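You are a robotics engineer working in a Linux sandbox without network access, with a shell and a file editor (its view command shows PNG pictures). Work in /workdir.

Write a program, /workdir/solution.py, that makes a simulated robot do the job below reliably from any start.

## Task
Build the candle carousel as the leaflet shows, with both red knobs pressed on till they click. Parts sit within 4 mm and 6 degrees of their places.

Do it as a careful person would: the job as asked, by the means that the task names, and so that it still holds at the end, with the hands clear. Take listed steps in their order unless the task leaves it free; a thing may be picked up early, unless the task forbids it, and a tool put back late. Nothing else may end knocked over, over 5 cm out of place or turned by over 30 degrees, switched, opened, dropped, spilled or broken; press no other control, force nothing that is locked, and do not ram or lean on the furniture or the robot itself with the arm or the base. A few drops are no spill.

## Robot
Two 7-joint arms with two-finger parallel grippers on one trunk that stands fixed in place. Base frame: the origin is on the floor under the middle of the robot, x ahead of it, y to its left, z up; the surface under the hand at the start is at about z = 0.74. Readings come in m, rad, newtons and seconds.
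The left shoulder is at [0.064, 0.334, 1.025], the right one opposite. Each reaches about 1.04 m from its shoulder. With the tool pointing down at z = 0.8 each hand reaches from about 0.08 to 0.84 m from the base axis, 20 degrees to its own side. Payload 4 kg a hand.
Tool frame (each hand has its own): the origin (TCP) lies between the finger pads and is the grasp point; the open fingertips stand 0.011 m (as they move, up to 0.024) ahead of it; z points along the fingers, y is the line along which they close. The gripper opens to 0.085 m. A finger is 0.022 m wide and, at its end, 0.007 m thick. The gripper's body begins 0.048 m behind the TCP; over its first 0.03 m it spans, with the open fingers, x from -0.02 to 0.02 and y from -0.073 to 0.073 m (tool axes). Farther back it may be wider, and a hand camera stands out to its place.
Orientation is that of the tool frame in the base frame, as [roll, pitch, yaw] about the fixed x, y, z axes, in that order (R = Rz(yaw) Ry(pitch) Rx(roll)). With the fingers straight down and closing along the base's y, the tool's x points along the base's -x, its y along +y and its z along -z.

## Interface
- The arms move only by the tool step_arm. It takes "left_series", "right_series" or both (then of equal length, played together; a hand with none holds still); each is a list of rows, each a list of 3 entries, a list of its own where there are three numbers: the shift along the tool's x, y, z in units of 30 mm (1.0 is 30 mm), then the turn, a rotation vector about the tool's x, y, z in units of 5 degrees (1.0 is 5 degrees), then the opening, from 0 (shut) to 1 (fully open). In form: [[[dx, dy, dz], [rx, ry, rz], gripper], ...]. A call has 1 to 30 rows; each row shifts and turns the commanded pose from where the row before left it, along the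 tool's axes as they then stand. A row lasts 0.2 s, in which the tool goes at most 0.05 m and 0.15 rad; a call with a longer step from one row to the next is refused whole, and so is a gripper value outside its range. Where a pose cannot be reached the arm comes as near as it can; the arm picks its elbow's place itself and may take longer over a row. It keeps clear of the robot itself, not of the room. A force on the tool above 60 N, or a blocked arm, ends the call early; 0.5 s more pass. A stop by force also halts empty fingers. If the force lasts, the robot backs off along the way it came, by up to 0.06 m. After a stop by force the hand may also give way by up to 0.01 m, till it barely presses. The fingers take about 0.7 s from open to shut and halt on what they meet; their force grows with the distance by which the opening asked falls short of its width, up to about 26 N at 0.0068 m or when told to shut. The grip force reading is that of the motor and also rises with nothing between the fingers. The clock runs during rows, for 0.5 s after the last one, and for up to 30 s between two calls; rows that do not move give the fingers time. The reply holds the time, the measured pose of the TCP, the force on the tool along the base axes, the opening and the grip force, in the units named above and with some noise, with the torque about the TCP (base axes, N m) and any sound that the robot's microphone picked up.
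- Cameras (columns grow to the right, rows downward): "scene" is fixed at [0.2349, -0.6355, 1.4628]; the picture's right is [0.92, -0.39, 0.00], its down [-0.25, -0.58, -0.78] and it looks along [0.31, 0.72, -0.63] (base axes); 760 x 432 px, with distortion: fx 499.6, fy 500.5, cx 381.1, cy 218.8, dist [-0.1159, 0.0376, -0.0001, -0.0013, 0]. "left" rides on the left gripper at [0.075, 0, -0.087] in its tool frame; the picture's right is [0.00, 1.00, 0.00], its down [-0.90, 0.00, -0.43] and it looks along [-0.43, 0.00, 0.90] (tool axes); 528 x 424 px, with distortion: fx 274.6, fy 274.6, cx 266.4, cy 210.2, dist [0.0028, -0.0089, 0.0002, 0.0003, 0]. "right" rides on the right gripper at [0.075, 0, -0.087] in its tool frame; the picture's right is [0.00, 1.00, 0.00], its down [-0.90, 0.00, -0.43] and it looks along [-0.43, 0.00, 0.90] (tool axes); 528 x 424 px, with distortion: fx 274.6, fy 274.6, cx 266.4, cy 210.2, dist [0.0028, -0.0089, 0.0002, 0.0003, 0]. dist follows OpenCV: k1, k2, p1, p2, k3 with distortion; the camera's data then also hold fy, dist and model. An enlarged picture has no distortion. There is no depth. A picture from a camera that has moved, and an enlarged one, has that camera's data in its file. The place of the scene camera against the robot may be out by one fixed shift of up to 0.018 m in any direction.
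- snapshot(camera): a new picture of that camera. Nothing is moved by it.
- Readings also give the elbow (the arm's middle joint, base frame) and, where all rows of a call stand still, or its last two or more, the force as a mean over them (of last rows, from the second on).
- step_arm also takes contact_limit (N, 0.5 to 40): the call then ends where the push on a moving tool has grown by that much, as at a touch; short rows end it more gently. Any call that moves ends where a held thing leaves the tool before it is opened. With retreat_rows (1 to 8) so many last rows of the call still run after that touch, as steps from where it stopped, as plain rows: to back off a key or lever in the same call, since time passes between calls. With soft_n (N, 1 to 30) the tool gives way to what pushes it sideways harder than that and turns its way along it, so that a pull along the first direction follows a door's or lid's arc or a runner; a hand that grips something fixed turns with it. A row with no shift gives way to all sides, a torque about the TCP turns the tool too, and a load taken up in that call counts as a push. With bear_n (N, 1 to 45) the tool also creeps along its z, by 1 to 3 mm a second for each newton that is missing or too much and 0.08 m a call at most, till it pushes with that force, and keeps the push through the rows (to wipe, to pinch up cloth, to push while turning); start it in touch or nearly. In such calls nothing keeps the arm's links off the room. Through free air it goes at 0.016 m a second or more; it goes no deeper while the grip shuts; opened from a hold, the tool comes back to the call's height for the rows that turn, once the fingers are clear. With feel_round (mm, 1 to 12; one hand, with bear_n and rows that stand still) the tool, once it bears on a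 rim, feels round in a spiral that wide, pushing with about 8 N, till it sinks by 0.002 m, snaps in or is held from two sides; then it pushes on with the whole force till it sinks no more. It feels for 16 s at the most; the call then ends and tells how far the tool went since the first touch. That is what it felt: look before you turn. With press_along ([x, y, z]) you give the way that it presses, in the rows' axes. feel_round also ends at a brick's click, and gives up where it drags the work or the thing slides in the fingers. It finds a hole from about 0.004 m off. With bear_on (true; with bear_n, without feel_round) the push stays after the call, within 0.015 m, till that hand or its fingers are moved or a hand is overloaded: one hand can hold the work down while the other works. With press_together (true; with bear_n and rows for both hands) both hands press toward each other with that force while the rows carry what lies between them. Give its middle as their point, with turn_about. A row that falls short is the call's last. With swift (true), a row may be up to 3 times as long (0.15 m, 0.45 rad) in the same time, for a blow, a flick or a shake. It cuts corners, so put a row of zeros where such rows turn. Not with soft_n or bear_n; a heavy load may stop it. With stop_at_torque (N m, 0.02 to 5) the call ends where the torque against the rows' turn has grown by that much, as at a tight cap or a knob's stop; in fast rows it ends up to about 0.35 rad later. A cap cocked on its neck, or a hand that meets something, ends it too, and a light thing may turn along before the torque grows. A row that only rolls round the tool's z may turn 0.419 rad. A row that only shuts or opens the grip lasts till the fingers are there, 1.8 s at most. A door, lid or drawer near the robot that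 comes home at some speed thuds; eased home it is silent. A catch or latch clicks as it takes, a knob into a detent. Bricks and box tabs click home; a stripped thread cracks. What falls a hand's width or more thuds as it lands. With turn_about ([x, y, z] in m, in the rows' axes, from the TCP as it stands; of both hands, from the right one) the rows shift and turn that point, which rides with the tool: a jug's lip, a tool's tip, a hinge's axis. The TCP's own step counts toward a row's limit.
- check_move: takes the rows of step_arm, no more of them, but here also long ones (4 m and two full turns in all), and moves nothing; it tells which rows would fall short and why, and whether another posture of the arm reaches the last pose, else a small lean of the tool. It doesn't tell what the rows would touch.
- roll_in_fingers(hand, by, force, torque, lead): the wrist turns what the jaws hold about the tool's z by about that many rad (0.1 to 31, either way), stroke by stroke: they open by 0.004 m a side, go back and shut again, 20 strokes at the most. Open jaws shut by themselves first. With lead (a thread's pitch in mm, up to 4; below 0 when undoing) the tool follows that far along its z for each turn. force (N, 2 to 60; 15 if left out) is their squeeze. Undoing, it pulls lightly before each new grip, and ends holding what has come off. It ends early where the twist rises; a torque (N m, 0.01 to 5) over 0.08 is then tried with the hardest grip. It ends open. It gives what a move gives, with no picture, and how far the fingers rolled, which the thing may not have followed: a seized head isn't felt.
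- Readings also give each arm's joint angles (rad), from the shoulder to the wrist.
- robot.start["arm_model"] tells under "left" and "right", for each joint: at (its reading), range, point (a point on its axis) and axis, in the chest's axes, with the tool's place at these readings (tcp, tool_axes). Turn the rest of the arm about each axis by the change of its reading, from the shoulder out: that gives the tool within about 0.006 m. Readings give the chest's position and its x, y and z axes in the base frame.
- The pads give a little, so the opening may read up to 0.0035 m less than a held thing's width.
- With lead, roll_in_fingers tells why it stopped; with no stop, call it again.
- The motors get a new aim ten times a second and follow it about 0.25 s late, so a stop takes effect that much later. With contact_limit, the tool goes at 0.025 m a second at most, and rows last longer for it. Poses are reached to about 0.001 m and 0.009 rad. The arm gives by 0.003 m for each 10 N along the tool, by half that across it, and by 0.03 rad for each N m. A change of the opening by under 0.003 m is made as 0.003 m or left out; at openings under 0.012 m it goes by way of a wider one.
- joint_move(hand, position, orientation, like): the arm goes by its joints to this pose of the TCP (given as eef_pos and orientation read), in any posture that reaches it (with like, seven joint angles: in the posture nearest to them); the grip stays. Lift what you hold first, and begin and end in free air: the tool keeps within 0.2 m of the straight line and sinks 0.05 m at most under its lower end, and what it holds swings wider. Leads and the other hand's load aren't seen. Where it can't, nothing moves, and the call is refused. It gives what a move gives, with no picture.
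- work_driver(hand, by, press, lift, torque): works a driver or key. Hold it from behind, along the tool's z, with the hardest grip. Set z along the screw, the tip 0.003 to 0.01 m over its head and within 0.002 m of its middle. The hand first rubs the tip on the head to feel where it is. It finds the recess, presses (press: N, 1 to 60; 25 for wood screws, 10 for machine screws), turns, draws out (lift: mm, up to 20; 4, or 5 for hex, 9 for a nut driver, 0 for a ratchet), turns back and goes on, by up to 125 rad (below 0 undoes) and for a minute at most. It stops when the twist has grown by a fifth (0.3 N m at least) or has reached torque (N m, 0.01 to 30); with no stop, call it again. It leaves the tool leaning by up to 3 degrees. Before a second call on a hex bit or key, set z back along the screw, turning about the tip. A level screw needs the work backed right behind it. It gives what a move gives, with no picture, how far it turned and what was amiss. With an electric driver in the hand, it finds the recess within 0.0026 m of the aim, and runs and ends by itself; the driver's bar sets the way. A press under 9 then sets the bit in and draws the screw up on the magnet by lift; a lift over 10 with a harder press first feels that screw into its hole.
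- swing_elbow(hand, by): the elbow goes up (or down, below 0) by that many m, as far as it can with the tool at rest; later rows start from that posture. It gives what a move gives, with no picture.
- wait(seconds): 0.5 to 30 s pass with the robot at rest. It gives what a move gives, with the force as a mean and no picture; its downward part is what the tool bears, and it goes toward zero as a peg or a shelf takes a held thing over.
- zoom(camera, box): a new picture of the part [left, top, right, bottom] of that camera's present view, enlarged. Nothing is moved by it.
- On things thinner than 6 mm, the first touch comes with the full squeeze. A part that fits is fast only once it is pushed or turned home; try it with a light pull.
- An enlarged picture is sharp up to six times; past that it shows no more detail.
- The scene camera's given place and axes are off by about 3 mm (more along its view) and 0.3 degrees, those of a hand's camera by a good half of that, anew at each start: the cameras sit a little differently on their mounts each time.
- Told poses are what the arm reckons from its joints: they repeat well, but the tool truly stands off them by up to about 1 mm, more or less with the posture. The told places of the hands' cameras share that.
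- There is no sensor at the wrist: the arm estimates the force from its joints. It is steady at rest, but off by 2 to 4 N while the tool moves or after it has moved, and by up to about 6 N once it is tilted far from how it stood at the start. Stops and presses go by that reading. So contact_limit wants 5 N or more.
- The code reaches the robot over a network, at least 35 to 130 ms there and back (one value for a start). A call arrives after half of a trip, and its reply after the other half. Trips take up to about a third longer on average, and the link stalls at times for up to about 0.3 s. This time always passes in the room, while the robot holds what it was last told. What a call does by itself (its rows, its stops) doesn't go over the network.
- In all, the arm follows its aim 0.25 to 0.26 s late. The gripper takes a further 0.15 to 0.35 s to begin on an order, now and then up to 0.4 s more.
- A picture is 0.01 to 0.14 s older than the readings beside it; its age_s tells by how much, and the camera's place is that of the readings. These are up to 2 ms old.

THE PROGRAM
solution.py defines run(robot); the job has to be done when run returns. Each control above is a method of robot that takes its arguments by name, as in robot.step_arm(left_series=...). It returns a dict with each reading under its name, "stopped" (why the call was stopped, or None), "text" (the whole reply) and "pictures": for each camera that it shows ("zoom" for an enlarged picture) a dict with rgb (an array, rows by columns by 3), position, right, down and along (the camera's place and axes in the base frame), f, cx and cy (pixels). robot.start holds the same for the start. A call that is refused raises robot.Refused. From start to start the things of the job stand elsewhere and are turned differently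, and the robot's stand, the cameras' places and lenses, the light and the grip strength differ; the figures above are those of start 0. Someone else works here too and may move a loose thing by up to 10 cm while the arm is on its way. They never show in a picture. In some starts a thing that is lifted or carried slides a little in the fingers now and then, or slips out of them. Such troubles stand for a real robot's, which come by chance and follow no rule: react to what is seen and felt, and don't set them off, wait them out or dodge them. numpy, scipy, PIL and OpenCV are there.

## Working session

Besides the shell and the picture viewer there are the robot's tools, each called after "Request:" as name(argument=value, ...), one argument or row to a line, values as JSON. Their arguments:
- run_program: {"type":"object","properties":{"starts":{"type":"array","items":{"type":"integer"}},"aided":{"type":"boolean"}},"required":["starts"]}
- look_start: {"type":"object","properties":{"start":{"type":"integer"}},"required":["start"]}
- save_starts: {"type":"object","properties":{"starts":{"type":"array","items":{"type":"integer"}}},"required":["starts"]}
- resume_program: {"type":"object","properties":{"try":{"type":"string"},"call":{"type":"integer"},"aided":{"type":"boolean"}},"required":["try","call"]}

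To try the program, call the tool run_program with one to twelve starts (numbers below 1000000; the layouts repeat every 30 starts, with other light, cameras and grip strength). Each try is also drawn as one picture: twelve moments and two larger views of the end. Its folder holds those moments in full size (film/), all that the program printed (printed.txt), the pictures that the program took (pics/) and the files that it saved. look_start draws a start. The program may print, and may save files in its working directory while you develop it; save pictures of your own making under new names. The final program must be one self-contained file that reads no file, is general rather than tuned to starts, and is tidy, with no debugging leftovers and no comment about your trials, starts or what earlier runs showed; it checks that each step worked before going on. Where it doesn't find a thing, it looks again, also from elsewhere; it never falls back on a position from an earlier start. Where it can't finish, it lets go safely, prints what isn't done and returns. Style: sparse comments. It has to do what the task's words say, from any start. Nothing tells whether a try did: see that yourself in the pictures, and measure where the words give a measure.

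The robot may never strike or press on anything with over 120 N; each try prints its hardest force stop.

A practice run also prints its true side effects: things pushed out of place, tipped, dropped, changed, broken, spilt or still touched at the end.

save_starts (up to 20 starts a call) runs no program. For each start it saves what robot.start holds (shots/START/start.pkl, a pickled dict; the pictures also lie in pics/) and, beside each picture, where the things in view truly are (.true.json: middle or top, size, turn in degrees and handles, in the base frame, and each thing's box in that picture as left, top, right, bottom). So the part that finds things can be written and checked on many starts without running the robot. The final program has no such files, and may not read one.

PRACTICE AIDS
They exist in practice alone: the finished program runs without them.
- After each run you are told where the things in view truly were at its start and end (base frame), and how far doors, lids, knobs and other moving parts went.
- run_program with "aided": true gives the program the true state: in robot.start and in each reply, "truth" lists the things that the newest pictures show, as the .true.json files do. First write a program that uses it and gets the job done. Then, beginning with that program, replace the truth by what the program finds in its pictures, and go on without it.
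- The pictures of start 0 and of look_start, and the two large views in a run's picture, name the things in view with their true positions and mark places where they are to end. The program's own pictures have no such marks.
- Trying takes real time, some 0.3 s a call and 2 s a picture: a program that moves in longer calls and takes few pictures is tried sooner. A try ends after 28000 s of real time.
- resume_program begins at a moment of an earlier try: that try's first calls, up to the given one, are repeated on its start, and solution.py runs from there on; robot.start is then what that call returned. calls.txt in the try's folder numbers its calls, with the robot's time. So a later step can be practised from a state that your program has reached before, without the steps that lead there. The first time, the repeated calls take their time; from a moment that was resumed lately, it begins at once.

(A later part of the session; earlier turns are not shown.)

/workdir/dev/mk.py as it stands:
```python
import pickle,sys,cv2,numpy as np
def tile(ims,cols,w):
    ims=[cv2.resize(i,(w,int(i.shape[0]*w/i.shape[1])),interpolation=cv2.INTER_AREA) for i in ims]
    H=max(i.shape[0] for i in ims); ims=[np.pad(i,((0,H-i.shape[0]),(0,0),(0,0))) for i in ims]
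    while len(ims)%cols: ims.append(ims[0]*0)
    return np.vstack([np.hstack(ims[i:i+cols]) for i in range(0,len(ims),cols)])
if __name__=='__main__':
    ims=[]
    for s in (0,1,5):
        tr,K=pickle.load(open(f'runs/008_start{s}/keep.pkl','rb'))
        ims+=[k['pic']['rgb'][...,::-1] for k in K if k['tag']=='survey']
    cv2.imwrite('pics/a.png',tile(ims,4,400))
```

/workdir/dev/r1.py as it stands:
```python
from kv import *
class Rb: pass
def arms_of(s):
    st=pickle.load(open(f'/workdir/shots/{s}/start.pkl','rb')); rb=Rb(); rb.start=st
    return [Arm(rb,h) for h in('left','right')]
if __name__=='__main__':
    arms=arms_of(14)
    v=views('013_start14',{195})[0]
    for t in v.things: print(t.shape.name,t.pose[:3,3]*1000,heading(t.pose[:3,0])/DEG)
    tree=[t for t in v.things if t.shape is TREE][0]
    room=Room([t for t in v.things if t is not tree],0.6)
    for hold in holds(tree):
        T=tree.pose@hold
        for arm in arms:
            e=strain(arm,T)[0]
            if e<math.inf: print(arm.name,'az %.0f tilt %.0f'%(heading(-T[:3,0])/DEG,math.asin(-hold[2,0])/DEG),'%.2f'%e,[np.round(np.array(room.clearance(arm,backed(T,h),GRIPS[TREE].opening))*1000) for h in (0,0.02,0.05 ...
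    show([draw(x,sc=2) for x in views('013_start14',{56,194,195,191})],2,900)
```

```bash
cd /workdir; cat src/g_place.py src/h_handle.py
```

```text
# ---------------------------------------------------------------- the workplace

KIT = (FAN, BLOCK, TURNTABLE, PILLAR, PILLAR, BRIDGE, TEALIGHT, TEALIGHT, SNOWMAN, TREE, KNOB, KNOB)
BLOCK_HOLES = {TURNTABLE: (-0.06, 0.06), PILLAR: (-0.09, -0.03, 0.03, 0.09)}
TOPS = {BASE: 0.1, BLOCK: 0.11, TURNTABLE: 0.045}
TABLE_WIDTH, CRUISE = 1.2, 1.0


def surround(point, radius):
    return point + radius * np.vstack([np.eye(3), -np.eye(3)])


def square(point, radius):
    return point[0] - radius, point[0] + radius, point[1] - radius, point[1] + radius


class Workplace:
    """Knows where the things are, keeps that up to date and moves the hands among them."""

    def __init__(self, robot):
        self.robot = robot
        self.arms = [Arm(robot, name) for name in SIDE]
        self.loose, self.built, self.fast, self.ruled_out = [], [], [], []
        self.edge, self.block_moved = 0.62, False

    @property
    def base(self):
        return self.built[0]

    def others(self, *things):
        return [thing for thing in self.built + self.loose if thing not in things]

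    def parts(self, shape):
        return [thing for thing in self.loose if thing.shape is shape]

    def riders(self):
        """The turntable and what stands on it."""
        disc = self.built[1].at(DISC_TOP)
        return [self.built[1]] + [thing for thing in self.built[2:] + self.loose
                                  if norm(thing.middle - disc) < 0.055 and thing.middle[2] > disc[2]]

    def room(self, *without):
        return Room(self.others(*without), self.edge - 0.025)

    @staticmethod
    def parking(arm):
        return frame([0.43, 0.46 * SIDE[arm.name], 1.03], pointing(math.pi, 0))

    def ready(self):
        """Brings the elbows up and the hands to their parking places."""
        for arm in self.arms:
            high = frame([max(arm.pose[0, 3], 0.48), arm.pose[1, 3], 1.04], arm.pose[:3, :3])
            arm.glide([high] + [arm.rolled(high, -arm.joints[6] * share) for share in (0.25, 0.5)])
            arm.raise_elbow()
            arm.glide(arm.sweep(arm.commanded, self.parking(arm)))

    def park(self, arm):
        if max(gap(arm.commanded, self.parking(arm))) > 0.03:
            self.straighten(arm)
            self.drive(arm, self.parking(arm))

    def straighten(self, arm):
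        """Restores a posture that has gone astray, high above the table."""
        if arm.astray():
            T = frame([0.45, 0.33 * SIDE[arm.name], 1.08], pointing(math.pi, 0))
            with suppress(Trouble):
                self.drive(arm, T)
            if arm.pose[2, 3] > 1.04:
                arm.take_posture(T)

    def drive(self, arm, goal, part=None):
        load = None if part is None else apply(inverse(arm.pose), part.points[::3])
        legs = self.room(part).route(arm, goal, CRUISE if part is None else arm.commanded[2, 3], load)
        for leg, tolerance in zip(legs, ([0.03, 0.2], [0.015, 0.1], [0.006, 0.05])):
            if len(leg) > 1 or max(gap(arm.commanded, leg[0])) > MM:
                arm.move(leg, step=0.04 if part is None else 0.03)
            if (np.array(gap(arm.pose, leg[-1])) > tolerance).any():
                raise Trouble(f"the {arm.name} hand falls short of its place")

    def travel(self, arm, goal, part=None):
        self.park(self.arms[1 - self.arms.index(arm)])
        if part is None:
            self.straighten(arm)
        self.drive(arm, goal, part)

    def overview(self, x=0.53, tilt=-10 * DEG, places=(0.42, 0.14)):
        views = []
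        for arm in sorted(self.arms, key=lambda a: -gap(a.commanded, self.parking(a))[0]):
            arm.opening = FULL_OPENING
            for y in places:
                self.travel(arm, arm.within_reach(frame([x, y * SIDE[arm.name], 1.07], pointing(math.pi, tilt))))
                views += [arm.tile((left, 0), (left + 0.625, 0.625)) for left in (0, 0.375)]
        return views

    def read_table(self, views):
        """Takes the table's colour in each camera and finds its left edge, where the wall stands."""
        grid = np.mgrid[0.42:0.75:0.01, -0.33:0.9:0.005, TABLE:1].transpose(1, 2, 3, 0)[:, :, 0]
        inner = grid[grid[..., 1] < 0.55]
        for arm in self.arms:
            tones = [view.sample(view.logs, inner[view.sees(inner)]) for view in views if view.arm is arm]
            arm.table_colour = np.median(np.vstack(tones), axis=0)
        shown = sum(view.sample(view.clear, grid).sum(0) for view in views)
        bare = sum(view.sample(view.clear * view.colours[..., BARE], grid).sum(0) for view in views)
        self.edge = max(0.6, grid[0, bare > 0.5 * shown + 1, 1].max(initial=0))

    def locate(self, shape, views, others, thorough, area=None):
        """Searches the table for a shape; if thorough, also fallen over or lying on other things."""
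        area = area or (0.402, LEAFLETS_X - 0.01, self.edge - TABLE_WIDTH, self.edge)
        hints = [frame(apply(block.pose, [x, 0, BLOCK_TOP - SOCKET]))
                 for block in others if block.shape is BLOCK for x in BLOCK_HOLES.get(shape, ())]
        found = [search(shape, views, others, area, hints=hints, ruled_out=self.ruled_out)]
        if thorough and found[0][1] < 0.5:
            tops = [(square(thing.middle, TOPS[thing.shape]), thing.middle[2]) for thing in others if thing.shape in TOPS]
            for where, floor in [(area, TABLE)] + tops:
                found.append(search(shape, views, others, where, True, floor, ruled_out=self.ruled_out))
        thing, sure = max(found, key=lambda f: f[1])
        return thing if sure > SURE_FROM_AFAR.get(shape, SURE) else None

    def first_survey(self):
        views = self.overview()
        self.read_table(views)
        base = self.locate(BASE, views, [], False)
        if base is None:
            views += self.overview(0.6, 0.0, (0.3, 0.0))
            base = self.locate(BASE, views, [], False)
        if base is None:
            raise Trouble("the base is not seen")
        self.built = [base]
        self.loose = []
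        for arm in self.arms[::-1]:
            base.pose = calibrate(arm, self.circle(arm), base)
        self.loose = [Thing(shape, frame([0, 0, -1])) for shape in KIT]
        self.survey(views)

    def circle(self, arm):
        """Pictures of the base from all round."""
        middle, views = self.base.at(BASE_TOP), []
        ahead = heading(middle - arm.shoulder)
        for azimuth, tilt, distance in ((180, -25, 0.33), (100, 5, 0.29), (40, 25, 0.34), (-40, 25, 0.34), (-100, 5, 0.29)):
            T = arm.viewpoint(middle, distance, ahead + SIDE[arm.name] * azimuth * DEG, tilt * DEG)
            T = arm.within_reach(shifted(T, max(0, CRUISE - T[2, 3]) * UP))
            try:
                self.travel(arm, T)
            except Trouble:
                continue
            views.append(arm.picture(self.base.points))
        return views

    def survey(self, views=None):
        """Looks over the whole table and finds again whatever has moved."""
        views = views or self.overview()
        if self.track(views, self.loose) < 0.4:
            base = self.locate(BASE, views, [], False)
            if base is None:
                raise Lost("the base is not seen")
            self.shift(self.built, base.pose @ inverse(self.base.pose))
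            self.track(views, [])
        missing = []
        for thing in self.loose:
            found, support = recheck(thing, views, self.others(thing))
            if support > 0.65 and not coincides(found, self.ruled_out + self.others(thing)):
                thing.pose = found.pose
            else:
                missing.append(thing)
        for further in (None, (0.6, 0.0, (0.3, 0.0)), (0.45, -30 * DEG, (0.5, 0.25))):
            if further and any(thing.shape is not BLOCK for thing in missing):
                views += self.overview(*further)
            for thing in list(missing):
                found = self.locate(thing.shape, views, self.others(*missing), len(missing) < 4 or further)
                if found:
                    thing.pose = found.pose
                    missing.remove(thing)
        for thing in missing:
            thing.pose = frame([0, 0, -1])
            self.ruled_out = [other for other in self.ruled_out if other.shape is not thing.shape]

    @staticmethod
    def shift(things, D):
        for thing in things:
            thing.pose = D @ thing.pose

    def track(self, views, others):
        """Fits all that is built to the views; returns the share of its outline that they bear out."""
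        self.shift(self.built, frame((TABLE - self.base.pose[2, 3]) * UP))
        fits = [fit(self.built, views, (3, 3, 1, 0.001, 0.001, 2), others=others, spread=2.5 * MM)]
        if fits[0][1] < 0.7:
            fits.append(align(self.built, views, (7, 7, 1, 0.001, 0.001, 4), self.base.pose, others))
        D, support = max(fits, key=lambda f: f[1])
        if support > 0.4:
            self.shift(self.built, D)
        return support

    def look_down(self, thing, point, height):
        """A picture of a thing from straight above one of its points."""
        room, options = self.room(), []
        for arm in self.arms:
            for R in (pointing(azimuth, tilt * DEG) for azimuth in AZIMUTHS[::2] for tilt in (-25, -10, 5)):
                T = frame(point + height * UP - R @ CAMERA_MOUNT[:3, 3], R)
                effort, roll = strain(arm, T)
                if effort < math.inf:
                    options.append((effort + room.crowding(arm, T, FULL_OPENING) + 0.05 * abs(roll - arm.joints[6])
                                    + gap(arm.commanded, T)[0], arm, T))
        arm, T = cheapest(options, f"the {thing.shape.name} cannot be seen from above")
        arm.opening = FULL_OPENING
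        self.travel(arm, T)
        return self.confirm(arm, thing)

    def confirm(self, arm, thing, give=None):
        """Checks in a close picture that a thing is where it was thought to be, and corrects its pose."""
        view = arm.picture(np.vstack([thing.points, surround(thing.middle, 0.035)]))
        found, support = recheck(thing, [view], self.others(thing), give, 0.9 if give else 0.6)
        if support < 0.6 or coincides(found, self.others(thing)):
            near = thing in self.loose and self.look_round(arm, thing)
            raise (Trouble if near else Lost)(f"the {thing.shape.name} is not where it was expected")
        thing.pose = found.pose
        return view

    def look_round(self, arm, thing):
        """Draws back and looks for a thing near the place where it was missed; returns whether it is found."""
        spot = np.append(thing.middle[:2], TABLE)
        T = arm.viewpoint(spot, 0.38, heading(-arm.commanded[:3, 0]), -10 * DEG)
        arm.opening = FULL_OPENING
        self.travel(arm, arm.within_reach(shifted(T, min(0, 1.08 - T[2, 3]) * UP)))
        view = arm.picture(surround(spot, 0.16))
        found = self.locate(thing.shape, [view], self.others(thing), False, square(spot, 0.12))
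        if found:
            thing.pose = found.pose
        else:
            self.ruled_out.append(Thing(thing.shape, thing.pose))
        return found is not None


# ---------------------------------------------------------------- handling

TOUCH = 7
MISSES = np.array([[0, 0], [0, 0], [1.5, 0], [-1.5, 0], [0, 1.5], [0, -1.5]]) * MM
FLOOR = Thing(Shape("table", 0), np.eye(4))


class Handler(Workplace):
    """Picks parts up and sets them down."""

    def above(self, part, T):
        """A grasping pose drawn back till the fingers are clear of the part."""
        return backed(T, part.points[:, 2].max() - T[2, 3] + 0.042)

    def grasp(self, arm, part, hold):
        grip, expected = GRIPS[part.shape], part.pose
        arm.opening = opening_for(part)
        self.travel(arm, self.above(part, part.pose @ hold))
        if part in self.loose:
            self.confirm(arm, part)
        T = part.pose @ hold
        if gap(T, expected @ hold)[0] > 5 * MM and self.room(part).crowding(arm, T, arm.opening) == math.inf:
            raise Trouble(f"the {part.shape.name} has moved")
        arm.move([self.above(part, T)])
        if arm.creep(backed(T, 6 * MM), TOUCH, 5 * MM) or arm.creep(T, TOUCH):
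            if gap(arm.pose, T)[0] > 3 * MM:
                self.let_go(arm, part)
                raise Lost(f"something is in the way of the fingers at the {part.shape.name}")
            arm.move([backed(arm.pose, 1.2 * MM)])
        arm.jaws(grip.shut)
        if not max(grip.width - 4.5 * MM, 3 * MM) < arm.width < grip.width + 3 * MM:
            self.let_go(arm, part)
            raise Lost(f"the fingers missed the {part.shape.name}")
        contact = apply(inverse(arm.pose), part.at(hold[2, 3]))
        part.pose = shifted(part.pose, -contact[1] * arm.pose[:3, 1])
        arm.held, arm.hold = part, inverse(arm.pose) @ part.pose

    def let_go(self, arm, part):
        arm.held = None
        arm.jaws(opening_for(part))
        arm.glide([backed(arm.commanded, 0.012)], step=0.01, rest=0)
        arm.glide([self.above(part, arm.commanded)], step=0.02)

    def measure(self, arm, carrier, seat):
        """Finds in one picture how the held part sits in the fingers and where its seat is."""
        part = arm.held
        view = arm.picture(np.vstack([part.points, surround(seat[:3, 3], 0.065)]))
        others = self.others(part)
        pads = frame(apply(arm.pose, [0, 0, fingertip(arm.width) - 8 * MM]), arm.pose[:3, :3])
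        best = part, 0.0
        for slid in (None, (2, 0.5, 3, 0.5, 4, 2), (4, 0.5, 7, 0.5, 10, 3)):
            found = part.moved(guess([part], [view], slid, pads, others)) if slid else part
            for spread in (2.5 * MM, MM):
                D, support = fit([found], [view], (1.5, 0.7, 1.5, 0.5, 2, 1.5), pads, others, spread)
                found = found.moved(D)
            if support > best[1] + 0.05:
                best = found, support
            if best[1] > 0.75:
                break
        if best[1] > 0.35:
            part.pose = unspun(best[0], part).pose
            arm.hold = inverse(arm.pose) @ part.pose
        if carrier in self.built and self.track([view], self.loose) < 0.4:
            raise Lost("the carousel is not where it was")
        if carrier.shape is TURNTABLE:
            riders = [thing for thing in self.riders() if thing is not part]
            self.shift(riders, fit(riders, [view], (0.5, 0.5, 0.7, 0.3, 0.3, 4), others=self.others(*riders))[0])

    def lower(self, arm, carrier, local, entry):
        """Brings the held part over its seat on the carrier and lowers it in."""
        part = arm.held
        grip = GRIPS[part.shape]

        def aim(height):
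            return shifted(carrier.pose @ local @ inverse(arm.hold), height * UP)
        self.travel(arm, aim(entry + 0.022), part)
        self.measure(arm, carrier, carrier.pose @ local)
        for miss in MISSES:
            if arm.slack(aim(0))[0] < 0.03 or min(self.room(part).clearance(arm, aim(grip.drop + 2 * MM), arm.width)) < -MM:
                raise Trouble(f"the {part.shape.name} has slid too far in the fingers")
            arm.move([aim(entry + 7 * MM)], step=0.02)
            self.measure(arm, carrier, carrier.pose @ local)
            forward = unit(arm.pose[:3, 0] * [1, 1, 0])
            aside = miss[0] * forward + miss[1] * np.cross(UP, forward)
            arm.move([shifted(aim(entry + 3 * MM), aside)])
            arm.creep(shifted(aim(grip.drop), aside), TOUCH, 1.5 * MM)
            if not arm.held:
                raise Lost(f"the {part.shape.name} has slipped out of the fingers")
            short = arm.pose[2, 3] - aim(grip.drop)[2, 3]
            if short < (0.5 * entry if part.shape in (KNOB, FAN) else max(2.5 * MM, 0.3 * min(entry, 0.013))) or not entry:
                return
            arm.move([shifted(arm.commanded, (entry + 4 * MM - short) * UP)], step=0.01)
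        raise Trouble(f"the {part.shape.name} does not go into its place")

    def carry(self, part, move, carrier, local, entry):
        arm = move.arm
        self.grasp(arm, part, move.hold)
        origin, arm.clicked = part.pose, False
        try:
            arm.move([backed(arm.commanded, 0.015)], step=0.01, rest=0)
            arm.move([shifted(arm.commanded, 0.02 * UP)], step=0.02)
            self.lower(arm, carrier, local, entry)
        except Trouble:
            if arm.held:
                self.put_back(arm, origin)
            raise
        part.pose = carrier.pose @ local
        self.let_go(arm, part)

    def put_back(self, arm, origin):
        """Returns the held part to where it came from or, failing that, sets it on whatever is below."""
        part, T = arm.held, origin @ inverse(arm.hold)
        try:
            self.travel(arm, backed(T, 0.03), part)
        except Trouble:
            T = shifted(arm.commanded, (TABLE - part.points[:, 2].min()) * UP)
        if arm.held:
            arm.creep(T, TOUCH)
            self.let_go(arm, part)

    def open_spots(self, part):
        """Places on the table with room for a part, the best first."""
        spots = np.mgrid[0.47:0.66:0.02, self.edge - TABLE_WIDTH + 0.12:self.edge - 0.12:0.02, TABLE:1].reshape(3, -1).T
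        radius = np.linalg.norm(part.points - part.middle, axis=1).max()
        space = cKDTree(self.room(part).points[:, :2]).query(spots[:, :2])[0] - min(radius, 0.085)
        merit = np.minimum(space, 0.08) - 0.08 * np.linalg.norm(spots - part.middle, axis=1) - (space < 0.015)
        for _ in range(10):
            if merit.max() > -0.5:
                spot = spots[merit.argmax()]
                merit[np.linalg.norm(spots - spot, axis=1) < 0.07] = -1
                yield spot

    def relay(self, part, righted=False, useful=lambda stood: True):
        """Sets a part down in the open, in a way that is useful. Returns whether it was done."""
        room, lift = self.room(part), GRIPS[part.shape].drop * UP
        for spot in self.open_spots(part):
            stands = [standing(part.shape, R, spot) for R in attitudes(part, righted)]
            while stands:
                move = plan(self.arms, part, [shifted(T, lift) for T in stands], room)
                if move is None:
                    break
                stand = stands[move.goal]
                if useful(Thing(part.shape, stand)):
                    self.carry(part, move, FLOOR, stand, 0.0)
                    self.confirm(move.arm, part)
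                    return True
                stands = [T for T in stands if angle(T[:3, 2], stand[:3, 2]) > 0.1]
        return False

    def takeable(self, part, room):
        return plan(self.arms, part, [part.pose], room)

    def make_room(self, part):
        """Moves a neighbour that hems a part in. Returns whether it was done."""
        for other in sorted(self.loose, key=lambda thing: apart(thing, part))[1:4]:
            if other.shape not in (BLOCK, *BLOCK_HOLES) and self.takeable(part, self.room(part, other)):
                if self.relay(other, useful=lambda stood: apart(stood, part) > apart(other, part) + 0.05):
                    return True
        return not self.block_moved and self.slide_block(part)

    def slide_block(self, part):
        """Slides the block and what stands in it a few centimetres, to where it frees a part."""
        block = self.parts(BLOCK)[0]
        group = [block] + [thing for thing in self.loose if thing.shape in BLOCK_HOLES and thing.pose[2, 2] > 0.99
                           and (abs(apply(inverse(block.pose), thing.at(0))) < [0.11, 0.02, 0.02]).all()]
        rest, options = self.room(*group), []
        for step in (frame(0.04 * level(a)) for a in AZIMUTHS[::2]):
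            swept = np.vstack([apply(between(np.eye(4), step, share), block.points) for share in (0.5, 1)])
            if rest.tree.query(swept)[0].min() > 6 * MM and swept[:, 0].max() < LEAFLETS_X - 0.015:
                after = Room(self.others(part, *group) + [thing.moved(step) for thing in group], rest.wall)
                moves = self.takeable(part, after), plan(self.arms, block, [step @ block.pose], self.room(block))
                if all(moves):
                    options.append((moves[0].cost + moves[1].cost, step, moves[1]))
        if not options:
            return False
        _, step, move = min(options, key=lambda option: option[0])
        self.grasp(move.arm, block, move.hold)
        move.arm.held, self.block_moved = None, True
        move.arm.glide([step @ move.arm.commanded], step=0.005)
        self.shift(group, step)
        self.let_go(move.arm, block)
        self.confirm(move.arm, block)
        return True
```

```bash
cd /workdir; cat src/i_build.py dev/hooks.py
```

```text
# ---------------------------------------------------------------- the build

TRIES = 9


class Builder(Handler):
    def build(self):
        self.ready()
        self.persist(self.first_survey)
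        foot, shoulder = BASE_TOP - SOCKET, BASE_TOP - SOCKET + SHOULDER
        self.fit_all(TURNTABLE, [(0, 0, foot)], self.fit_part)
        self.persist(self.read_pockets)
        for shape, side in ((SNOWMAN, -1), (TREE, 1)):
            self.persist(self.fit_figure, self.parts(shape)[0], side)
        self.persist(self.spin, 0.0)
        self.fit_all(TEALIGHT, [(side * RING_X, RING_Y, BASE_TOP) for side in (-1, 1)], self.fit_part)
        self.fit_all(PILLAR, [(side * POST_X, 0, foot) for side in (-1, 1)], self.fit_part)
        self.fit_all(BRIDGE, [(0, 0, shoulder)], self.fit_part)
        self.fit_all(KNOB, [(side * POST_X, 0, shoulder + BRIDGE_TOP) for side in (-1, 1)], self.fit_knob)
        self.fit_all(FAN, [(0, 0, foot + SPINDLE_TOP - HUB_DEPTH)], self.fit_part)

    def persist(self, step, *arguments):
        """Tries a step several times, looking over the table again where something was lost."""
        self.tried = []
        lost = False
        for remaining in reversed(range(TRIES)):
            try:
                if lost:
                    self.survey()
                return step(*arguments)
            except Trouble as trouble:
                if not remaining:
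                    raise
                print(f"{trouble}; going at it again")
                lost = isinstance(trouble, Lost) and bool(self.loose)

    def fit_all(self, shape, places, step):
        """Pairs like parts with their places from right to left, and does the longer carry first."""
        places = sorted(places, key=lambda p: apply(self.base.pose, p)[1])
        pairs = zip(sorted(self.parts(shape), key=lambda part: part.pose[1, 3]), places)
        for part, place in sorted(pairs, key=lambda pair: -norm(apply(self.base.pose, pair[1]) - pair[0].pose[:3, 3])):
            self.persist(step, part, frame(place))

    def choose(self, part, goals, extra=lambda goal: 0.0, ignore=()):
        """A single grasp that takes a part to one of the goals; where there is none, things are first rearranged."""
        def cost(arm, hold, goal):
            return extra(goal) + sum(0.7 * (arm is move.arm and gap(hold, move.hold)[1] < 0.5) for move in self.tried)

        def onward(thing, dearest):
            if is_down(thing):
                spot, lift = thing.middle, GRIPS[thing.shape].drop * UP
                return plan(self.arms, thing, [shifted(standing(thing.shape, R, spot), lift) for R in attitudes(thing, True)], room)
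            move = plan(self.arms, thing, goals, room, extra=cost)
            return move if move and move.cost < dearest else None
        name, room = part.shape.name, self.room(part, *ignore)
        if self.takeable(part, room):
            if is_down(part) and self.relay(part, True):
                raise Trouble(f"the {name} had to be righted")
            for dearest in (3, math.inf):
                move = not is_down(part) and onward(part, dearest)
                if move:
                    self.tried.append(move)
                    return move
                if self.relay(part, useful=lambda stood: onward(stood, dearest)):
                    raise Trouble(f"the {name} had to be set down anew")
        elif self.make_room(part):
            raise Trouble(f"room had to be made round the {name}")
        raise Lost(f"there is no way to take hold of the {name}")

    def seat(self, part, move, carrier, local):
        """Carries a part to its place and checks that it sits there."""
        self.carry(part, move, carrier, local, GRIPS[part.shape].entry)
        if part.shape is KNOB and move.arm.clicked:
            self.fast.append(part)
        else:
            self.confirm(move.arm, part, SEATED)
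        if part.shape is SNOWMAN:
            self.read_nose(part)
        if not self.accept(part, [carrier.pose @ local]):
            raise Trouble(f"the {part.shape.name} does not sit right")

    def accept(self, part, goals):
        """Counts a part as built if it is at one of the goals."""
        if part.pose[2, 3] < 0:
            raise Lost(f"the {part.shape.name} is not seen")
        goal = min(goals, key=lambda T: gap(T, part.pose)[1])
        off, tilt = apart(part, Thing(part.shape, goal)), angle(part.pose[:3, 2], UP)
        turn = abs(heading(goal[:3, :3].T @ part.pose[:3, 0])) if part.shape in (SNOWMAN, BRIDGE, FAN) else 0.0
        if (np.array([off / MM, tilt / DEG, turn / DEG]) > ([6, 20, 1] if part.shape is KNOB else [3, 5, 3.5])).any():
            return False
        part.pose = goal
        self.loose.remove(part)
        self.built.append(part)
        return True

    def fit_part(self, part, place):
        places = [place @ frame(R=rot_z(a)) for a in GRIPS[part.shape].spins]
        if not self.accept(part, [self.base.pose @ T for T in places]):
            move = self.choose(part, [self.base.pose @ T for T in places])
            self.seat(part, move, self.base, places[move.goal])

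    def fit_knob(self, knob, place):
        """Sets a knob on its pin and presses it home with the tips of the shut fingers."""
        if knob in self.loose:
            self.fit_part(knob, place)
        if knob in self.fast:
            return
        room, top, options = self.room(knob), knob.at(knob.shape.edges[:, 2].max()), []
        for tilt in (0, 12, 24, -12, -24):
            for R in (pointing(azimuth, tilt * DEG) for azimuth in AZIMUTHS):
                T = frame(top - R @ [9 * MM * np.sign(tilt), 0, fingertip(0)], R)
                for arm in self.arms:
                    effort, roll = strain(arm, T)
                    if effort < math.inf:
                        way = gap(arm.commanded, T)[0] + 0.05 * abs(roll - arm.joints[6])
                        options.append((effort + room.crowding(arm, T, 0) + abs(tilt) / 20 + way, arm, T))
        arm, T = cheapest(options, "a knob is out of reach")
        arm.opening, arm.clicked = 0.0, False
        self.travel(arm, shifted(T, 0.025 * UP))
        arm.move([shifted(T, 8 * MM * UP)])
        arm.creep(T, TOUCH)
        arm.press()
        arm.glide([shifted(T, 0.04 * UP)], step=0.01)
        if not arm.clicked:
            self.built.remove(knob)
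            self.loose.append(knob)
            arm.jaws(opening_for(knob))
            self.confirm(arm, knob, SEATED)
            raise Trouble("a knob has not clicked")
        self.fast.append(knob)

    def read_pockets(self):
        turntable = self.built[1]
        view = self.look_down(turntable, turntable.at(DISC_TOP) - [0.03, 0, 0], 0.33)
        others = self.others(turntable)
        found = with_spin(turntable, [view], others, math.pi, 6 * DEG)
        found, _ = settle(found, [view], others, give=(1, 1, 1, 0.3, 0.3, 6))
        turntable.pose = frame(self.base.at(BASE_TOP - SOCKET), rot_z(heading(found.pose[:3, 0])))

    def read_nose(self, snowman):
        view = self.look_down(snowman, snowman.at(NOSE), 0.28 if snowman in self.riders() else 0.2)
        snowman.pose = with_nose(snowman, view, self.others(snowman)).pose

    def fit_figure(self, part, side):
        """Turns the figure's pocket toward a hand, which has to lean to keep off the spindle, and sets the figure in."""
        turntable = self.built[1]
        places = [frame([0, side * POCKET_Y, DISC_TOP - POCKET_DEPTH], rot_z(a)) for a in GRIPS[part.shape].spins]
        if part.shape is SNOWMAN and part.pose[2, 2] > 0.8 and part.pose[2, 3] > 0:
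            self.read_nose(part)
        if self.accept(part, [turntable.pose @ T for T in places]):
            return
        riders = [thing for thing in self.riders()[1:] if thing in self.built]
        turns = [0.0] if part in self.riders() else AZIMUTHS if len(places) == 1 else AZIMUTHS[::2]
        options = [(turn, place) for turn in turns for place in places]
        goals = [turntable.pose @ frame(R=rot_z(turn)) @ place for turn, place in options]
        move = self.choose(part, goals, lambda goal: 0.15 * (options[goal][0] != 0), riders)
        turn, place = options[move.goal]
        self.spin(heading(turntable.pose[:3, 0]) + turn - heading(self.base.pose[:3, 0]))
        self.seat(part, move, turntable, place)

    def spin(self, yaw):
        """Turns the turntable by its spindle till it stands at an angle to the base."""
        riders = self.riders()
        turntable = riders[0]
        for _ in range(3):
            goal = self.base.pose @ frame((BASE_TOP - SOCKET) * UP, rot_z(yaw))
            if gap(turntable.pose, goal)[1] < 2 * DEG:
                return
            ways = [hold for hold in holds(turntable) if hold[2, 2] < -0.999]
            move = plan(self.arms, turntable, [goal], self.room(turntable), ways)
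            if move is None:
                raise Trouble("the spindle is out of reach")
            arm, before = move.arm, turntable.pose
            self.grasp(arm, turntable, move.hold)
            arm.held = None
            arm.move(arm.sweep(arm.commanded, frame(arm.commanded[:3, 3], (goal @ move.hold)[:3, :3])), turn=0.1)
            turntable.pose = before
            self.shift(riders, goal @ inverse(before))
            self.let_go(arm, turntable)
            view = arm.picture(surround(turntable.at(DISC_TOP), 0.07))
            D, support = fit(riders, [view], (1, 1, 1, 0.001, 0.001, 8), others=self.others(*riders), spread=3 * MM)
            if support < 0.4:
                raise Lost("the turntable is not as expected")
            self.shift(riders, turned(np.eye(4), rot_z(heading(D[:3, 0])), turntable.at(0)))
        raise Trouble("the turntable does not stay turned")

    def undone(self):
        parts = [thing.shape for thing in self.loose] if self.loose else KIT
        left = [f"a {shape.name} is not in place" for shape in parts if shape is not BLOCK]
        return left + ["a knob has not clicked" for thing in self.built if thing.shape is KNOB and thing not in self.fast]

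    def withdraw(self):
        for arm in sorted(self.arms, key=lambda a: -gap(a.commanded, self.parking(a))[0]):
            try:
                self.park(arm)
            except Trouble:
                arm.glide([shifted(arm.commanded, 0.08 * UP)], contact_limit=15)


def run(robot):
    builder = Builder(robot)
    try:
        builder.build()
    except (Trouble, robot.Refused) as trouble:
        print(f"Stopping: {trouble}. Not done: {'; '.join(builder.undone())}.")
    builder.withdraw()


# ======== development hooks
import builtins, pickle, time, traceback
_log = open("log.txt", "w")
np.set_printoptions(precision=1, suppress=True, linewidth=220)
G = dict(clock=0.0, truth=[], calls=0, B=None, text="")
KEEP = []
NAMES = {'carousel base': BASE, 'carousel turntable': TURNTABLE, 'turned fir tree': TREE, 'turned snowman': SNOWMAN, 'carousel pillar': PILLAR,
         'carousel bridge': BRIDGE, 'carousel fan': FAN, 'carousel tealight': TEALIGHT, 'ball knob': KNOB, 'spindle block': BLOCK}
def log(*a): builtins.print("%6.1f #%d" % (G["clock"], G["calls"]), *a, file=_log, flush=True)
def print(*a): log("PRINT", *a); builtins.print(*a)
class Spy:
    def __init__(s, r): s.r = r; s.start = r.start; s.Refused = r.Refused
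    def __getattr__(s, n):
        f = getattr(s.r, n)
        def call(**k):
            fake = False
            if n == "step_arm" and G.get("drop") is not None:
                key = G["droparm"].name + "_series"
                if key in k:
                    rows = k[key]
                    if G["drop"] < len(rows):
                        wide = (G["droparm"].width + 0.012) / 0.085
                        k[key] = [[r[0], r[1], r[2] if i < G["drop"] else wide] for i, r in enumerate(rows[:G["drop"] + 3])]
                        k[key] = (k[key] + [[[0, 0, 0], [0, 0, 0], wide]] * 4)[:30]; fake = True; G["drop"] = None
                    else: G["drop"] -= len(rows)
            rep = f(**k)
            if fake: rep = dict(rep, text=rep["text"] + "\nFAKE left the tool", stopped="fake drop")
            G["calls"] += 1; G["clock"] = rep.get("clock", G["clock"]); G["rep"] = rep
            if n == "zoom": G["truth"] = rep.get("truth") or []
            extra = [l for l in rep["text"].split("\n") if not l.startswith(("clock", "left_", "right_", "chest", "stops so far", "stopped in")) and "joints allow" not in l] if n != "zoom" else []
            if rep.get("stopped") or any(l.strip() for l in extra): log("   reply", n, (rep.get("stopped") or "")[:75], "|", " / ".join(extra)[:400])
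            return rep
        return call
def vs_truth(t):
    mid = t.at(t.shape.edges[:, 2].max() / 2)
    c = [x for x in G["truth"] if NAMES.get(x["name"]) is t.shape]
    if not c: return ""
    x = min(c, key=lambda x: norm(mid - x["centre"]))
    return "truth d%s tilt %.1f/%d yaw %.0f/%.0f" % ((mid - x["centre"]) * 1000, angle(t.pose[:3, 2], UP) / DEG, x["tilt"], heading(t.pose[:3, 0]) / DEG, x["yaw"])
_picture = Arm.tile
def picture(self, low, high):
    v = _picture(self, low, high); B = G["B"]
    fr = sys._getframe(1)
    while fr.f_code.co_name in ("picture", "<listcomp>"): fr = fr.f_back
    v.k = dict(pic=dict(rgb=cv2.imencode(".png", v.rgb)[1], f=v.f, centre=v.centre, told=v.told), hand=self.name, pose=self.pose, width=self.width, n=G["calls"],
               clock=G["clock"], truth=G["truth"], tag=fr.f_code.co_name, arm=self)
    KEEP.append(v.k); G["view"] = v; note(v)
    return v
def note(v):
    B = G["B"]; a = v.arm
    v.k.update(cal=(a.camera_error, a.offset, a.table_colour), held=a.held and (B.built + B.loose).index(a.held),
               nbuilt=len(B.built), things=[(t.shape.name, t.pose) for t in B.built + B.loose])
import sys
Arm.tile = picture
def wrapm(cls, name, after=None, before=None):
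    f = getattr(cls, name)
    def g(self, *a, **k):
        st = before(self, *a, **k) if before else None
        try: r = f(self, *a, **k)
        except Trouble as e:
            log("   !", name, e, G["sups"][:8] if name in ("confirm", "measure") else ""); raise
        if after: after(self, r, st, *a, **k)
        return r
    setattr(cls, name, g)
_fit = fit
def fit(*a, **k):
    D, s = _fit(*a, **k); G.setdefault("sups", []).append(round(float(s), 2)); return D, s
_verify = verify
def verify(*a, **k):
    t, s = _verify(*a, **k); G["sure"] = s; return t, s
_plan = plan
def plan(arms, part, *a, **k):
    t0 = time.process_time(); m = _plan(arms, part, *a, **k)
    log("plan", part.shape.name, m and "%s tilt %.0f cost %.2f goal %d" % (m.arm.name, math.asin(-m.hold[2, 0]) / DEG, m.cost, m.goal), "cpu %.1f" % (time.process_time() - t0))
    return m
def b_confirm(s, arm, thing, *a): G["sups"] = []; return thing.pose
def a_confirm(s, r, st, arm, thing, *a):
    note(r); m = thing.shape.middle * UP
    log("  confirm", thing.shape.name, G["sups"][-1], "moved", (thing.at(thing.shape.middle) - apply(st, m)) * 1000, "%.1f deg" % (gap(st, thing.pose)[1] / DEG), vs_truth(thing))
wrapm(Workplace, "confirm", a_confirm, b_confirm)
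def b_measure(s, arm, carrier, seat): G["sups"] = []; return arm.hold, carrier.pose
def a_measure(s, r, st, arm, carrier, seat):
    note(G["view"]); p = arm.held; h = GRIPS[p.shape].height * UP
    seat = carrier.pose @ inverse(st[1]) @ seat
    log("  measure", p.shape.name, G["sups"], "in hand", (apply(arm.hold, h) - apply(st[0], h)) * 1000, rotvec(arm.hold[:3, :3] @ st[0][:3, :3].T) / DEG,
        "carrier", (carrier.pose - st[1])[:3, 3] * 1000, "%.1f" % (wrap(heading(carrier.pose[:3, 0]) - heading(st[1][:3, 0])) / DEG),
        "off seat", (p.pose - seat)[:3, 3] * 1000, vs_truth(p), "| carrier", vs_truth(carrier) if carrier is not FLOOR else "")
wrapm(Handler, "measure", a_measure, b_measure)
def a_survey(s, r, st, *a):
    for t in s.built + s.loose: log("  survey", t.shape.name, t.pose[:3, 3] * 1000, "tilt %.0f" % (angle(t.pose[:3, 2], UP) / DEG))
    log("  SURVEY changed:", [(t.shape.name, "MISSING" if t.pose[2, 3] < 0 else "%s %.0f" % (t.pose[:3, 3] * 1000, angle(t.pose[:3, 2], UP) / DEG)) for t in s.built + s.loose if t.pose[2, 3] < 0 or (st[t][2, 3] > 0 and gap(st[t], t.pose)[0] > 0.004)], "views", len(KEEP))
wrapm(Workplace, "survey", a_survey, lambda s, *a: {t: t.pose for t in s.built + s.loose})
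def a_cal(s, r, st):
    for a in s.arms: log("  cal", a.name, a.camera_error[:3, 3] * 1000, rotvec(a.camera_error[:3, :3]) * 1000, a.offset * 1000)
wrapm(Workplace, "first_survey", a_cal)
wrapm(Arm, "creep", lambda s, r, st, T, *a, **k: log("  creep", r, "off", (s.pose - T)[:3, 3] * 1000, "dF", s.force - st), lambda s, *a, **k: s.force)
wrapm(Arm, "jaws", lambda s, r, st, o: log("  jaws %.1f -> %.1f" % (o * 1000, s.width * 1000), "grip %.1f" % G["rep"].get(s.name + "_grasp_force", 0), "dF", s.force - st), lambda s, *a, **k: s.force)
wrapm(Arm, "press", lambda s, r, st: log("  press", s.clicked, (s.pose - st)[:3, 3] * 1000, s.force, "trace", G.pop("trace")), lambda s: (G.update(trace=[], t0=s.pose), s.pose)[1])
wrapm(Arm, "read", lambda s, r, st, rep: G["trace"].append("%s %.0fN" % ((s.pose - G["t0"])[:3, 3] * 1000, s.force[2])) if "trace" in G else None)
wrapm(Workplace, "drive", lambda s, r, st, arm, goal, part=None: log("  drive", arm.name, goal[:3, 3] * 1000, "err", (arm.pose - goal)[:3, 3] * 1000, "%.1f deg" % (gap(arm.pose, goal)[1] / DEG), "dq7 %.2f" % (arm.joints[6] - arm.slack(goal)[1])) if VERBOSE else None)
wrapm(Builder, "accept", lambda s, r, st, part, *a: log("SEATED", part.shape.name) if r else None)
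def b_seat(s, part, move, *a):
    if part.shape.name in DROPS and part not in G.setdefault("dropped", []):
        G["dropped"].append(part); G["next_drop"] = True
wrapm(Builder, "seat", None, b_seat)
def a_grasp(s, r, st, arm, part, hold):
    if G.pop("next_drop", None):
        G["drop"] = int(np.random.default_rng(int(abs(arm.pose[0, 3]) * 1e7)).integers(5, 30)); G["droparm"] = arm
wrapm(Handler, "grasp", a_grasp)
wrapm(Handler, "lower", lambda *a: G.update(drop=None))
wrapm(Handler, "relay", lambda s, r, st, part, *a: log("RELAY", part.shape.name, r))
wrapm(Handler, "slide_block", lambda s, r, st, part: log("SLIDE", r))
DROPS = []
SETS = [("pillar",), ("turntable", "knob"), ("snowman", "tealight"), ("tree", "pillar")]
wrapm(Workplace, "look_round", lambda s, r, st, arm, t: (note(G["view"]), log("  look_round", r, t.shape.name, t.pose[:3, 3] * 1000, vs_truth(t))))
wrapm(Builder, "spin", lambda s, r, st, yaw: log("SPUN %.0f" % (yaw / DEG), vs_truth(s.riders()[0])))
_with_nose = with_nose
def with_nose(*a):
    t = _with_nose(*a); log("  nose", vs_truth(t)); return t
_init = Workplace.__init__
def init(self, robot): _init(self, robot); G["B"] = self
Workplace.__init__ = init
VERBOSE = False
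_run = run
def run(robot):
    if SETS:
        DROPS.extend(SETS[int(robot.start["pictures"]["scene"]["rgb"].sum()) % len(SETS)]); log("DROPS", DROPS)
    try: _run(Spy(robot))
    except Exception: log(traceback.format_exc()); builtins.print("CRASH", traceback.format_exc()[-300:])
    for k in KEEP:
        a = k.pop("arm")
        if k["tag"] in ("overview", "circle"): k["cal"] = (a.camera_error, a.offset, a.table_colour)
    pickle.dump(KEEP, open("keep.pkl", "wb"))
    log("END cpu %.0f" % time.process_time())
```

```bash
cd /workdir; ls runs | tr '\n' ' '; echo; for f in runs/*/log.txt; do grep -H "left the tool" $f | grep -v FAKE | cut -c1-170; done; cat lg.sh; cat dev/kv.py
```

```text
002_start0 003_start2 004_start3 005_start3 006_start3 007_start3 008_start0 008_start1 008_start5 009_start10 009_start13 009_start14 009_start16 009_start19 009_start2 009_start3 009_start4 009_start6 009_start7 009_start8 009_start9 010_start3 010_start4 011_start0 011_start1 011_start3 011_start4 012_start4 013_start0 013_start1 013_start10 013_start13 013_start14 013_start2 013_start3 013_start5 013_start6 013_start7 013_start8 013_start9 014_start13 015_start30 015_start31 015_start32 015_start33 015_start36 015_start38 015_start43 015_start44 016_start44 017_start34 017_start35 017_start37 017_start39 017_start40 017_start41 018_start34 019_start34 020_start34 
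runs/013_start1/log.txt: 420.7 #234    reply step_arm stopped in row 7 (right hand): the held thing left the tool; the commanded  | 
runs/013_start3/log.txt: 974.0 #595    reply step_arm stopped in row 6 (left hand): the held thing left the tool; the commanded p | 
runs/015_start31/log.txt: 350.2 #186    reply step_arm stopped in row 4 (right hand): the held thing left the tool; the commanded  | 
runs/015_start33/log.txt: 341.6 #166    reply step_arm stopped in row 4 (left hand): the held thing left the tool; the commanded p | 
runs/015_start33/log.txt: 533.2 #284    reply step_arm stopped in row 4 (left hand): the held thing left the tool; the commanded p | 
runs/015_start36/log.txt: 357.5 #170    reply step_arm stopped in row 1 (left hand): the held thing left the tool; the commanded p | 
runs/015_start36/log.txt: 359.1 #171    reply step_arm stopped in row 4 (left hand): the held thing left the tool; the commanded p | 
runs/015_start44/log.txt: 392.0 #200    reply step_arm stopped in row 4 (right hand): the held thing left the tool; the commanded  | 
runs/015_start44/log.txt: 431.4 #225    reply step_arm stopped in row 4 (left hand): the held thing left the tool; the commanded p | 
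runs/017_start34/log.txt: 143.4 #65    reply step_arm stopped in row 7 (left hand): the held thing left the tool; the commanded p | 
runs/017_start34/log.txt: 569.0 #319    reply step_arm stopped in row 6 (right hand): the held thing left the tool; the commanded  | 
#!/bin/bash
# lg.sh RUN [from-call] [to-call]
grep -v "joints allow" runs/$1/log.txt | grep -v "| stops so far: [0-9]*$" | grep -v "survey " | sed 's/np.float64(\([0-9.]*\))/\1/g; s/| carrier truth.*//; s/  */ /g' | awk -v a=${2:-0} -v b=${3:-99999} '{n=substr($2,2)+0; if ($2 !~ /^#/ || (n>=a && n<=b)) print}' | cut -c1-${W:-210}
import pickle,sys,glob,time
exec(''.join(open(f).read() for f in sorted(glob.glob('/workdir/src/[a-i]_*.py'))))
from mk import tile
np.set_printoptions(precision=2,suppress=True,linewidth=200)
SH={s.name:s for s in (BASE,TURNTABLE,BRIDGE,TREE,SNOWMAN,TEALIGHT,PILLAR,KNOB,FAN,BLOCK)}
NAMES={'carousel base':BASE,'carousel turntable':TURNTABLE,'turned fir tree':TREE,'turned snowman':SNOWMAN,'carousel pillar':PILLAR,'carousel bridge':BRIDGE,'carousel fan':FAN,'carousel tealight':TEALIGHT,'ball knob':KNOB,'spindle block':BLOCK}
class FA: pass
def view_of(k):
    a=FA(); a.name=k['hand']; a.pose=k['pose']; a.width=k['width']; a.camera_error,a.offset,a.table_colour=k['cal']
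    p=k['pic']; T=p['told']
    v=View(dict(rgb=cv2.imdecode(p['rgb'],1),f=p['f'],cx=p['centre'][0],cy=p['centre'][1],right=T[:3,0],down=T[:3,1],along=T[:3,2],position=T[:3,3]),a)
    v.k=k; v.n=k['n']; v.tag=k['tag']; v.things=[Thing(SH[n],P) for n,P in k['things']]
    v.held=v.things[k['held']] if k['held'] is not None else None; v.built=v.things[:k['nbuilt']]
    return v
def keep(run): return pickle.load(open(f'/workdir/runs/{run}/keep.pkl','rb'))
def views(run,ns=None,tags=None): return [view_of(k) for k in keep(run) if (ns is None or k['n'] in ns) and (tags is None or k['tag'] in tags)]
def draw(v,things=None,others=(),sc=1,text=True):
    things=v.things if things is None else things
    im=cv2.resize(v.rgb[...,::-1],None,fx=sc,fy=sc,interpolation=cv2.INTER_CUBIC).copy()
    for t in things:
        P,n=v.edges_of([t],[o for o in [*things,*others] if o is not t])
        if len(P)==0: continue
        off,m=v.match(P,n,0.2*MM); uv,size=v.project(P)
        for (x,y),o,mm,z in zip(uv,off,m,size):
            ok=mm>0.25 and abs(o)<max(0.45*MM,1.2*z)
            cv2.circle(im,(int(((x+0.5)*sc-0.5)*16),int(((y+0.5)*sc-0.5)*16)),14,(0,255,0) if ok else (255,0,255),-1,cv2.LINE_AA,4)
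    if text: cv2.putText(im,f'{v.n} {v.tag} {v.arm.name[0]}',(8,24),0,0.8,(0,255,255),2)
    return im
PAL=np.array([[0,0,255],[0,255,0],[0,140,200],[255,255,255],[255,0,200],[0,0,0],[255,255,0],[90,40,0]])
def classes(v): return np.clip(v.colours@PAL,0,255).astype(np.uint8)
def show(ims,cols=3,w=640,name='a'): cv2.imwrite(f'/workdir/pics/{name}.png',tile(ims,min(cols,len(ims)),w))
if __name__=='__main__':
    ims=[]
    for a in sys.argv[1:]:
        if a.startswith('-'): continue
        run,ns=a.split(':')
        if ns=='': print([(k['n'],k['tag']) for k in keep(run)]); continue
        for v in views(run,set(map(int,ns.split(',')))):
            ims.append(draw(v,[] if '-raw' in sys.argv else None,sc=2))
            if '-c' in sys.argv: ims.append(classes(v))
    if ims: show(ims,2 if len(ims)<=4 else 3,900 if len(ims)<=4 else 640)
```

```bash
cd /workdir; cp -r src /tmp/src_v18; cat /tmp/ed.py; cat dev/r4.py | head -80; cat dev/r5.py | head -60
```

```text
def sub(f,a,b):
    f='/workdir/'+f
    s=open(f).read(); assert s.count(a)==1,(f,a,s.count(a)); open(f,'w').write(s.replace(a,b))
A='src/a_geom.py'; B='src/b_arm.py'; C='src/c_models.py'; D='src/d_vision.py'; E='src/e_find.py'; F='src/f_plan.py'; G='src/g_place.py'; HA='src/h_handle.py'; I='src/i_build.py'; H='dev/hooks.py'
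from r1 import *
class Sim(Builder):
    def __init__(s,arms,built,loose,edge=0.62):
        s.arms,s.built,s.loose,s.edge,s.block_moved,s.fast,s.tried=arms,built,loose,edge,False,[],[]
    def carry(s,part,move,carrier,local,entry):
        arm=move.arm; T=part.pose@move.hold
        arm.opening=opening_for(part); arm.commanded=s.parking(arm); arm.width=arm.opening
        s.room().route(arm,s.above(part,T),CRUISE)
        arm.commanded=shifted(T,0.035*UP); arm.width=GRIPS[part.shape].width
        s.room(part).route(arm,shifted(carrier.pose@local@move.hold,(entry+0.022)*UP),arm.commanded[2,3],apply(inverse(move.hold),part.shape.skin[::3,:3]))
        s.log.append('%s %s%.0f/%.0f h%.0f'%('relay' if carrier is FLOOR else 'seat',arm.name[0],np.sign(-move.hold[2,0])*angle(-move.hold[:3,2],UP)/DEG,angle(-T[:3,2],UP)/DEG,
             move.hold[2,3]*1000))
        part.pose=carrier.pose@local; arm.commanded=s.parking(arm); arm.clicked=True
    def confirm(s,*a): pass
    def read_nose(s,*a): pass
    def survey(s): s.log.append('survey')
    def grasp(s,arm,part,hold): s.log.append('slide'); arm.glide=lambda *a,**k:None
    def let_go(s,*a): pass
    def spin(s,yaw):
        r=s.riders(); s.shift(r,s.base.pose@frame((BASE_TOP-SOCKET)*UP,rot_z(yaw))@inverse(r[0].pose))
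if __name__=='__main__':
    v=views('013_start14',{195})[0]; n=len(v.built)
    S=Sim(arms_of(14),v.things[:n],v.things[n:]); S.log=[]
    t0=time.time(); S.persist(S.fit_figure,S.parts(TREE)[0],1); print(S.log,time.time()-t0,S.parts(BLOCK)[0].pose[:3,3])
    v=views('013_start1',{249})[0]; n=len(v.built)
    S=Sim(arms_of(1),v.things[:n],v.things[n:]); S.log=[]
    p=S.parts(PILLAR)[0]; p.pose=shifted(resting(PILLAR,90*DEG,heading(np.array([0.505-0.582,-0.304+0.313])),TABLE),[0.582,-0.313,0])
    t0=time.time(); S.persist(S.fit_part,p,frame([-POST_X,0,0.007])); print(S.log,time.time()-t0)
from r4 import *
import q1,io,contextlib
def stage(s,upto):
    arms,things=q1.layout(s); things=[Thing(SH[t.shape.name],t.pose) for t in things]
    base=[t for t in things if t.shape is BASE][0]
    S=Sim(arms_of(s),[base],[t for t in things if t is not base],max(0.62,max(t.points[:,1].max() for t in things)+0.04)); S.log=[]
    foot=0.007; P=[(TURNTABLE,[(0,0,foot)]),(SNOWMAN,[(0,-.03,.0285)]),(TREE,[(0,.03,.0285)]),(TEALIGHT,[(k*RING_X,RING_Y,.02) for k in(-1,1)]),(PILLAR,[(k*POST_X,0,foot) for k in(-1,1)]),(BRIDGE,[(0,0,.14)]),(KNOB,[(k*POST_X,0,.15) for k in(-1,1)])]
    for sh,pl in P:
        if sh is upto: return S,pl
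        for p in pl:
            if S.parts(sh): t=S.parts(sh)[0]; t.pose=base.pose@frame(p); S.loose.remove(t); S.built.append(t)
rng=np.random.default_rng(int(sys.argv[1]))
for it in range(int(sys.argv[2])):
    sh,lean=[(PILLAR,90),(TURNTABLE,107),(TREE,103),(SNOWMAN,90),(KNOB,90),(KNOB,170),(TEALIGHT,180),(PILLAR,90)][it%8]
    s=int(rng.integers(20)); S,pl=stage(s,sh)
    if not S.parts(sh) or not S.parts(BLOCK) or (sh is not TURNTABLE and S.built[1].shape is not TURNTABLE): continue
    p=S.parts(sh)[0]; o=p.pose[:3,3].copy(); tree=S.room(p).tree
    for _ in range(999):
        T=resting(sh,lean*DEG,rng.uniform(0,6.3),TABLE); c=o+rng.uniform()*(S.base.middle-o)+rng.normal(size=3)*0.05
        p.pose=shifted(T,(c-apply(T,sh.middle*UP))*[1,1,0]); Q=p.points
        if tree.query(Q)[0].min()>0.006 and Q[:,0].min()>0.4 and Q[:,0].max()<0.76 and norm((p.middle-S.base.middle)[:2])>0.11 and (abs(apply(inverse(S.parts(BLOCK)[0].pose),p.middle))[:2]>[.115,.03]).any(): break
    where=(p.middle*1000).round(),round(heading(p.pose[:3,2])/DEG),round(tree.query(Q)[0].min()*1000); t0=time.time()
    try:
        with contextlib.redirect_stdout(io.StringIO()) as f:
            if sh in(TREE,SNOWMAN): S.persist(S.fit_figure,p,1 if sh is TREE else -1)
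            else: S.persist(S.fit_part,p,frame(pl[int(rng.integers(len(pl)))]))
        r='ok'
    except Trouble as e: r='FAIL '+str(e)
    print(sh.name,lean,s,*where,r,[l for l in S.log if l!='survey'][:5],f.getvalue().count('free way'),'%.0fs'%(time.time()-t0),flush=True)
```

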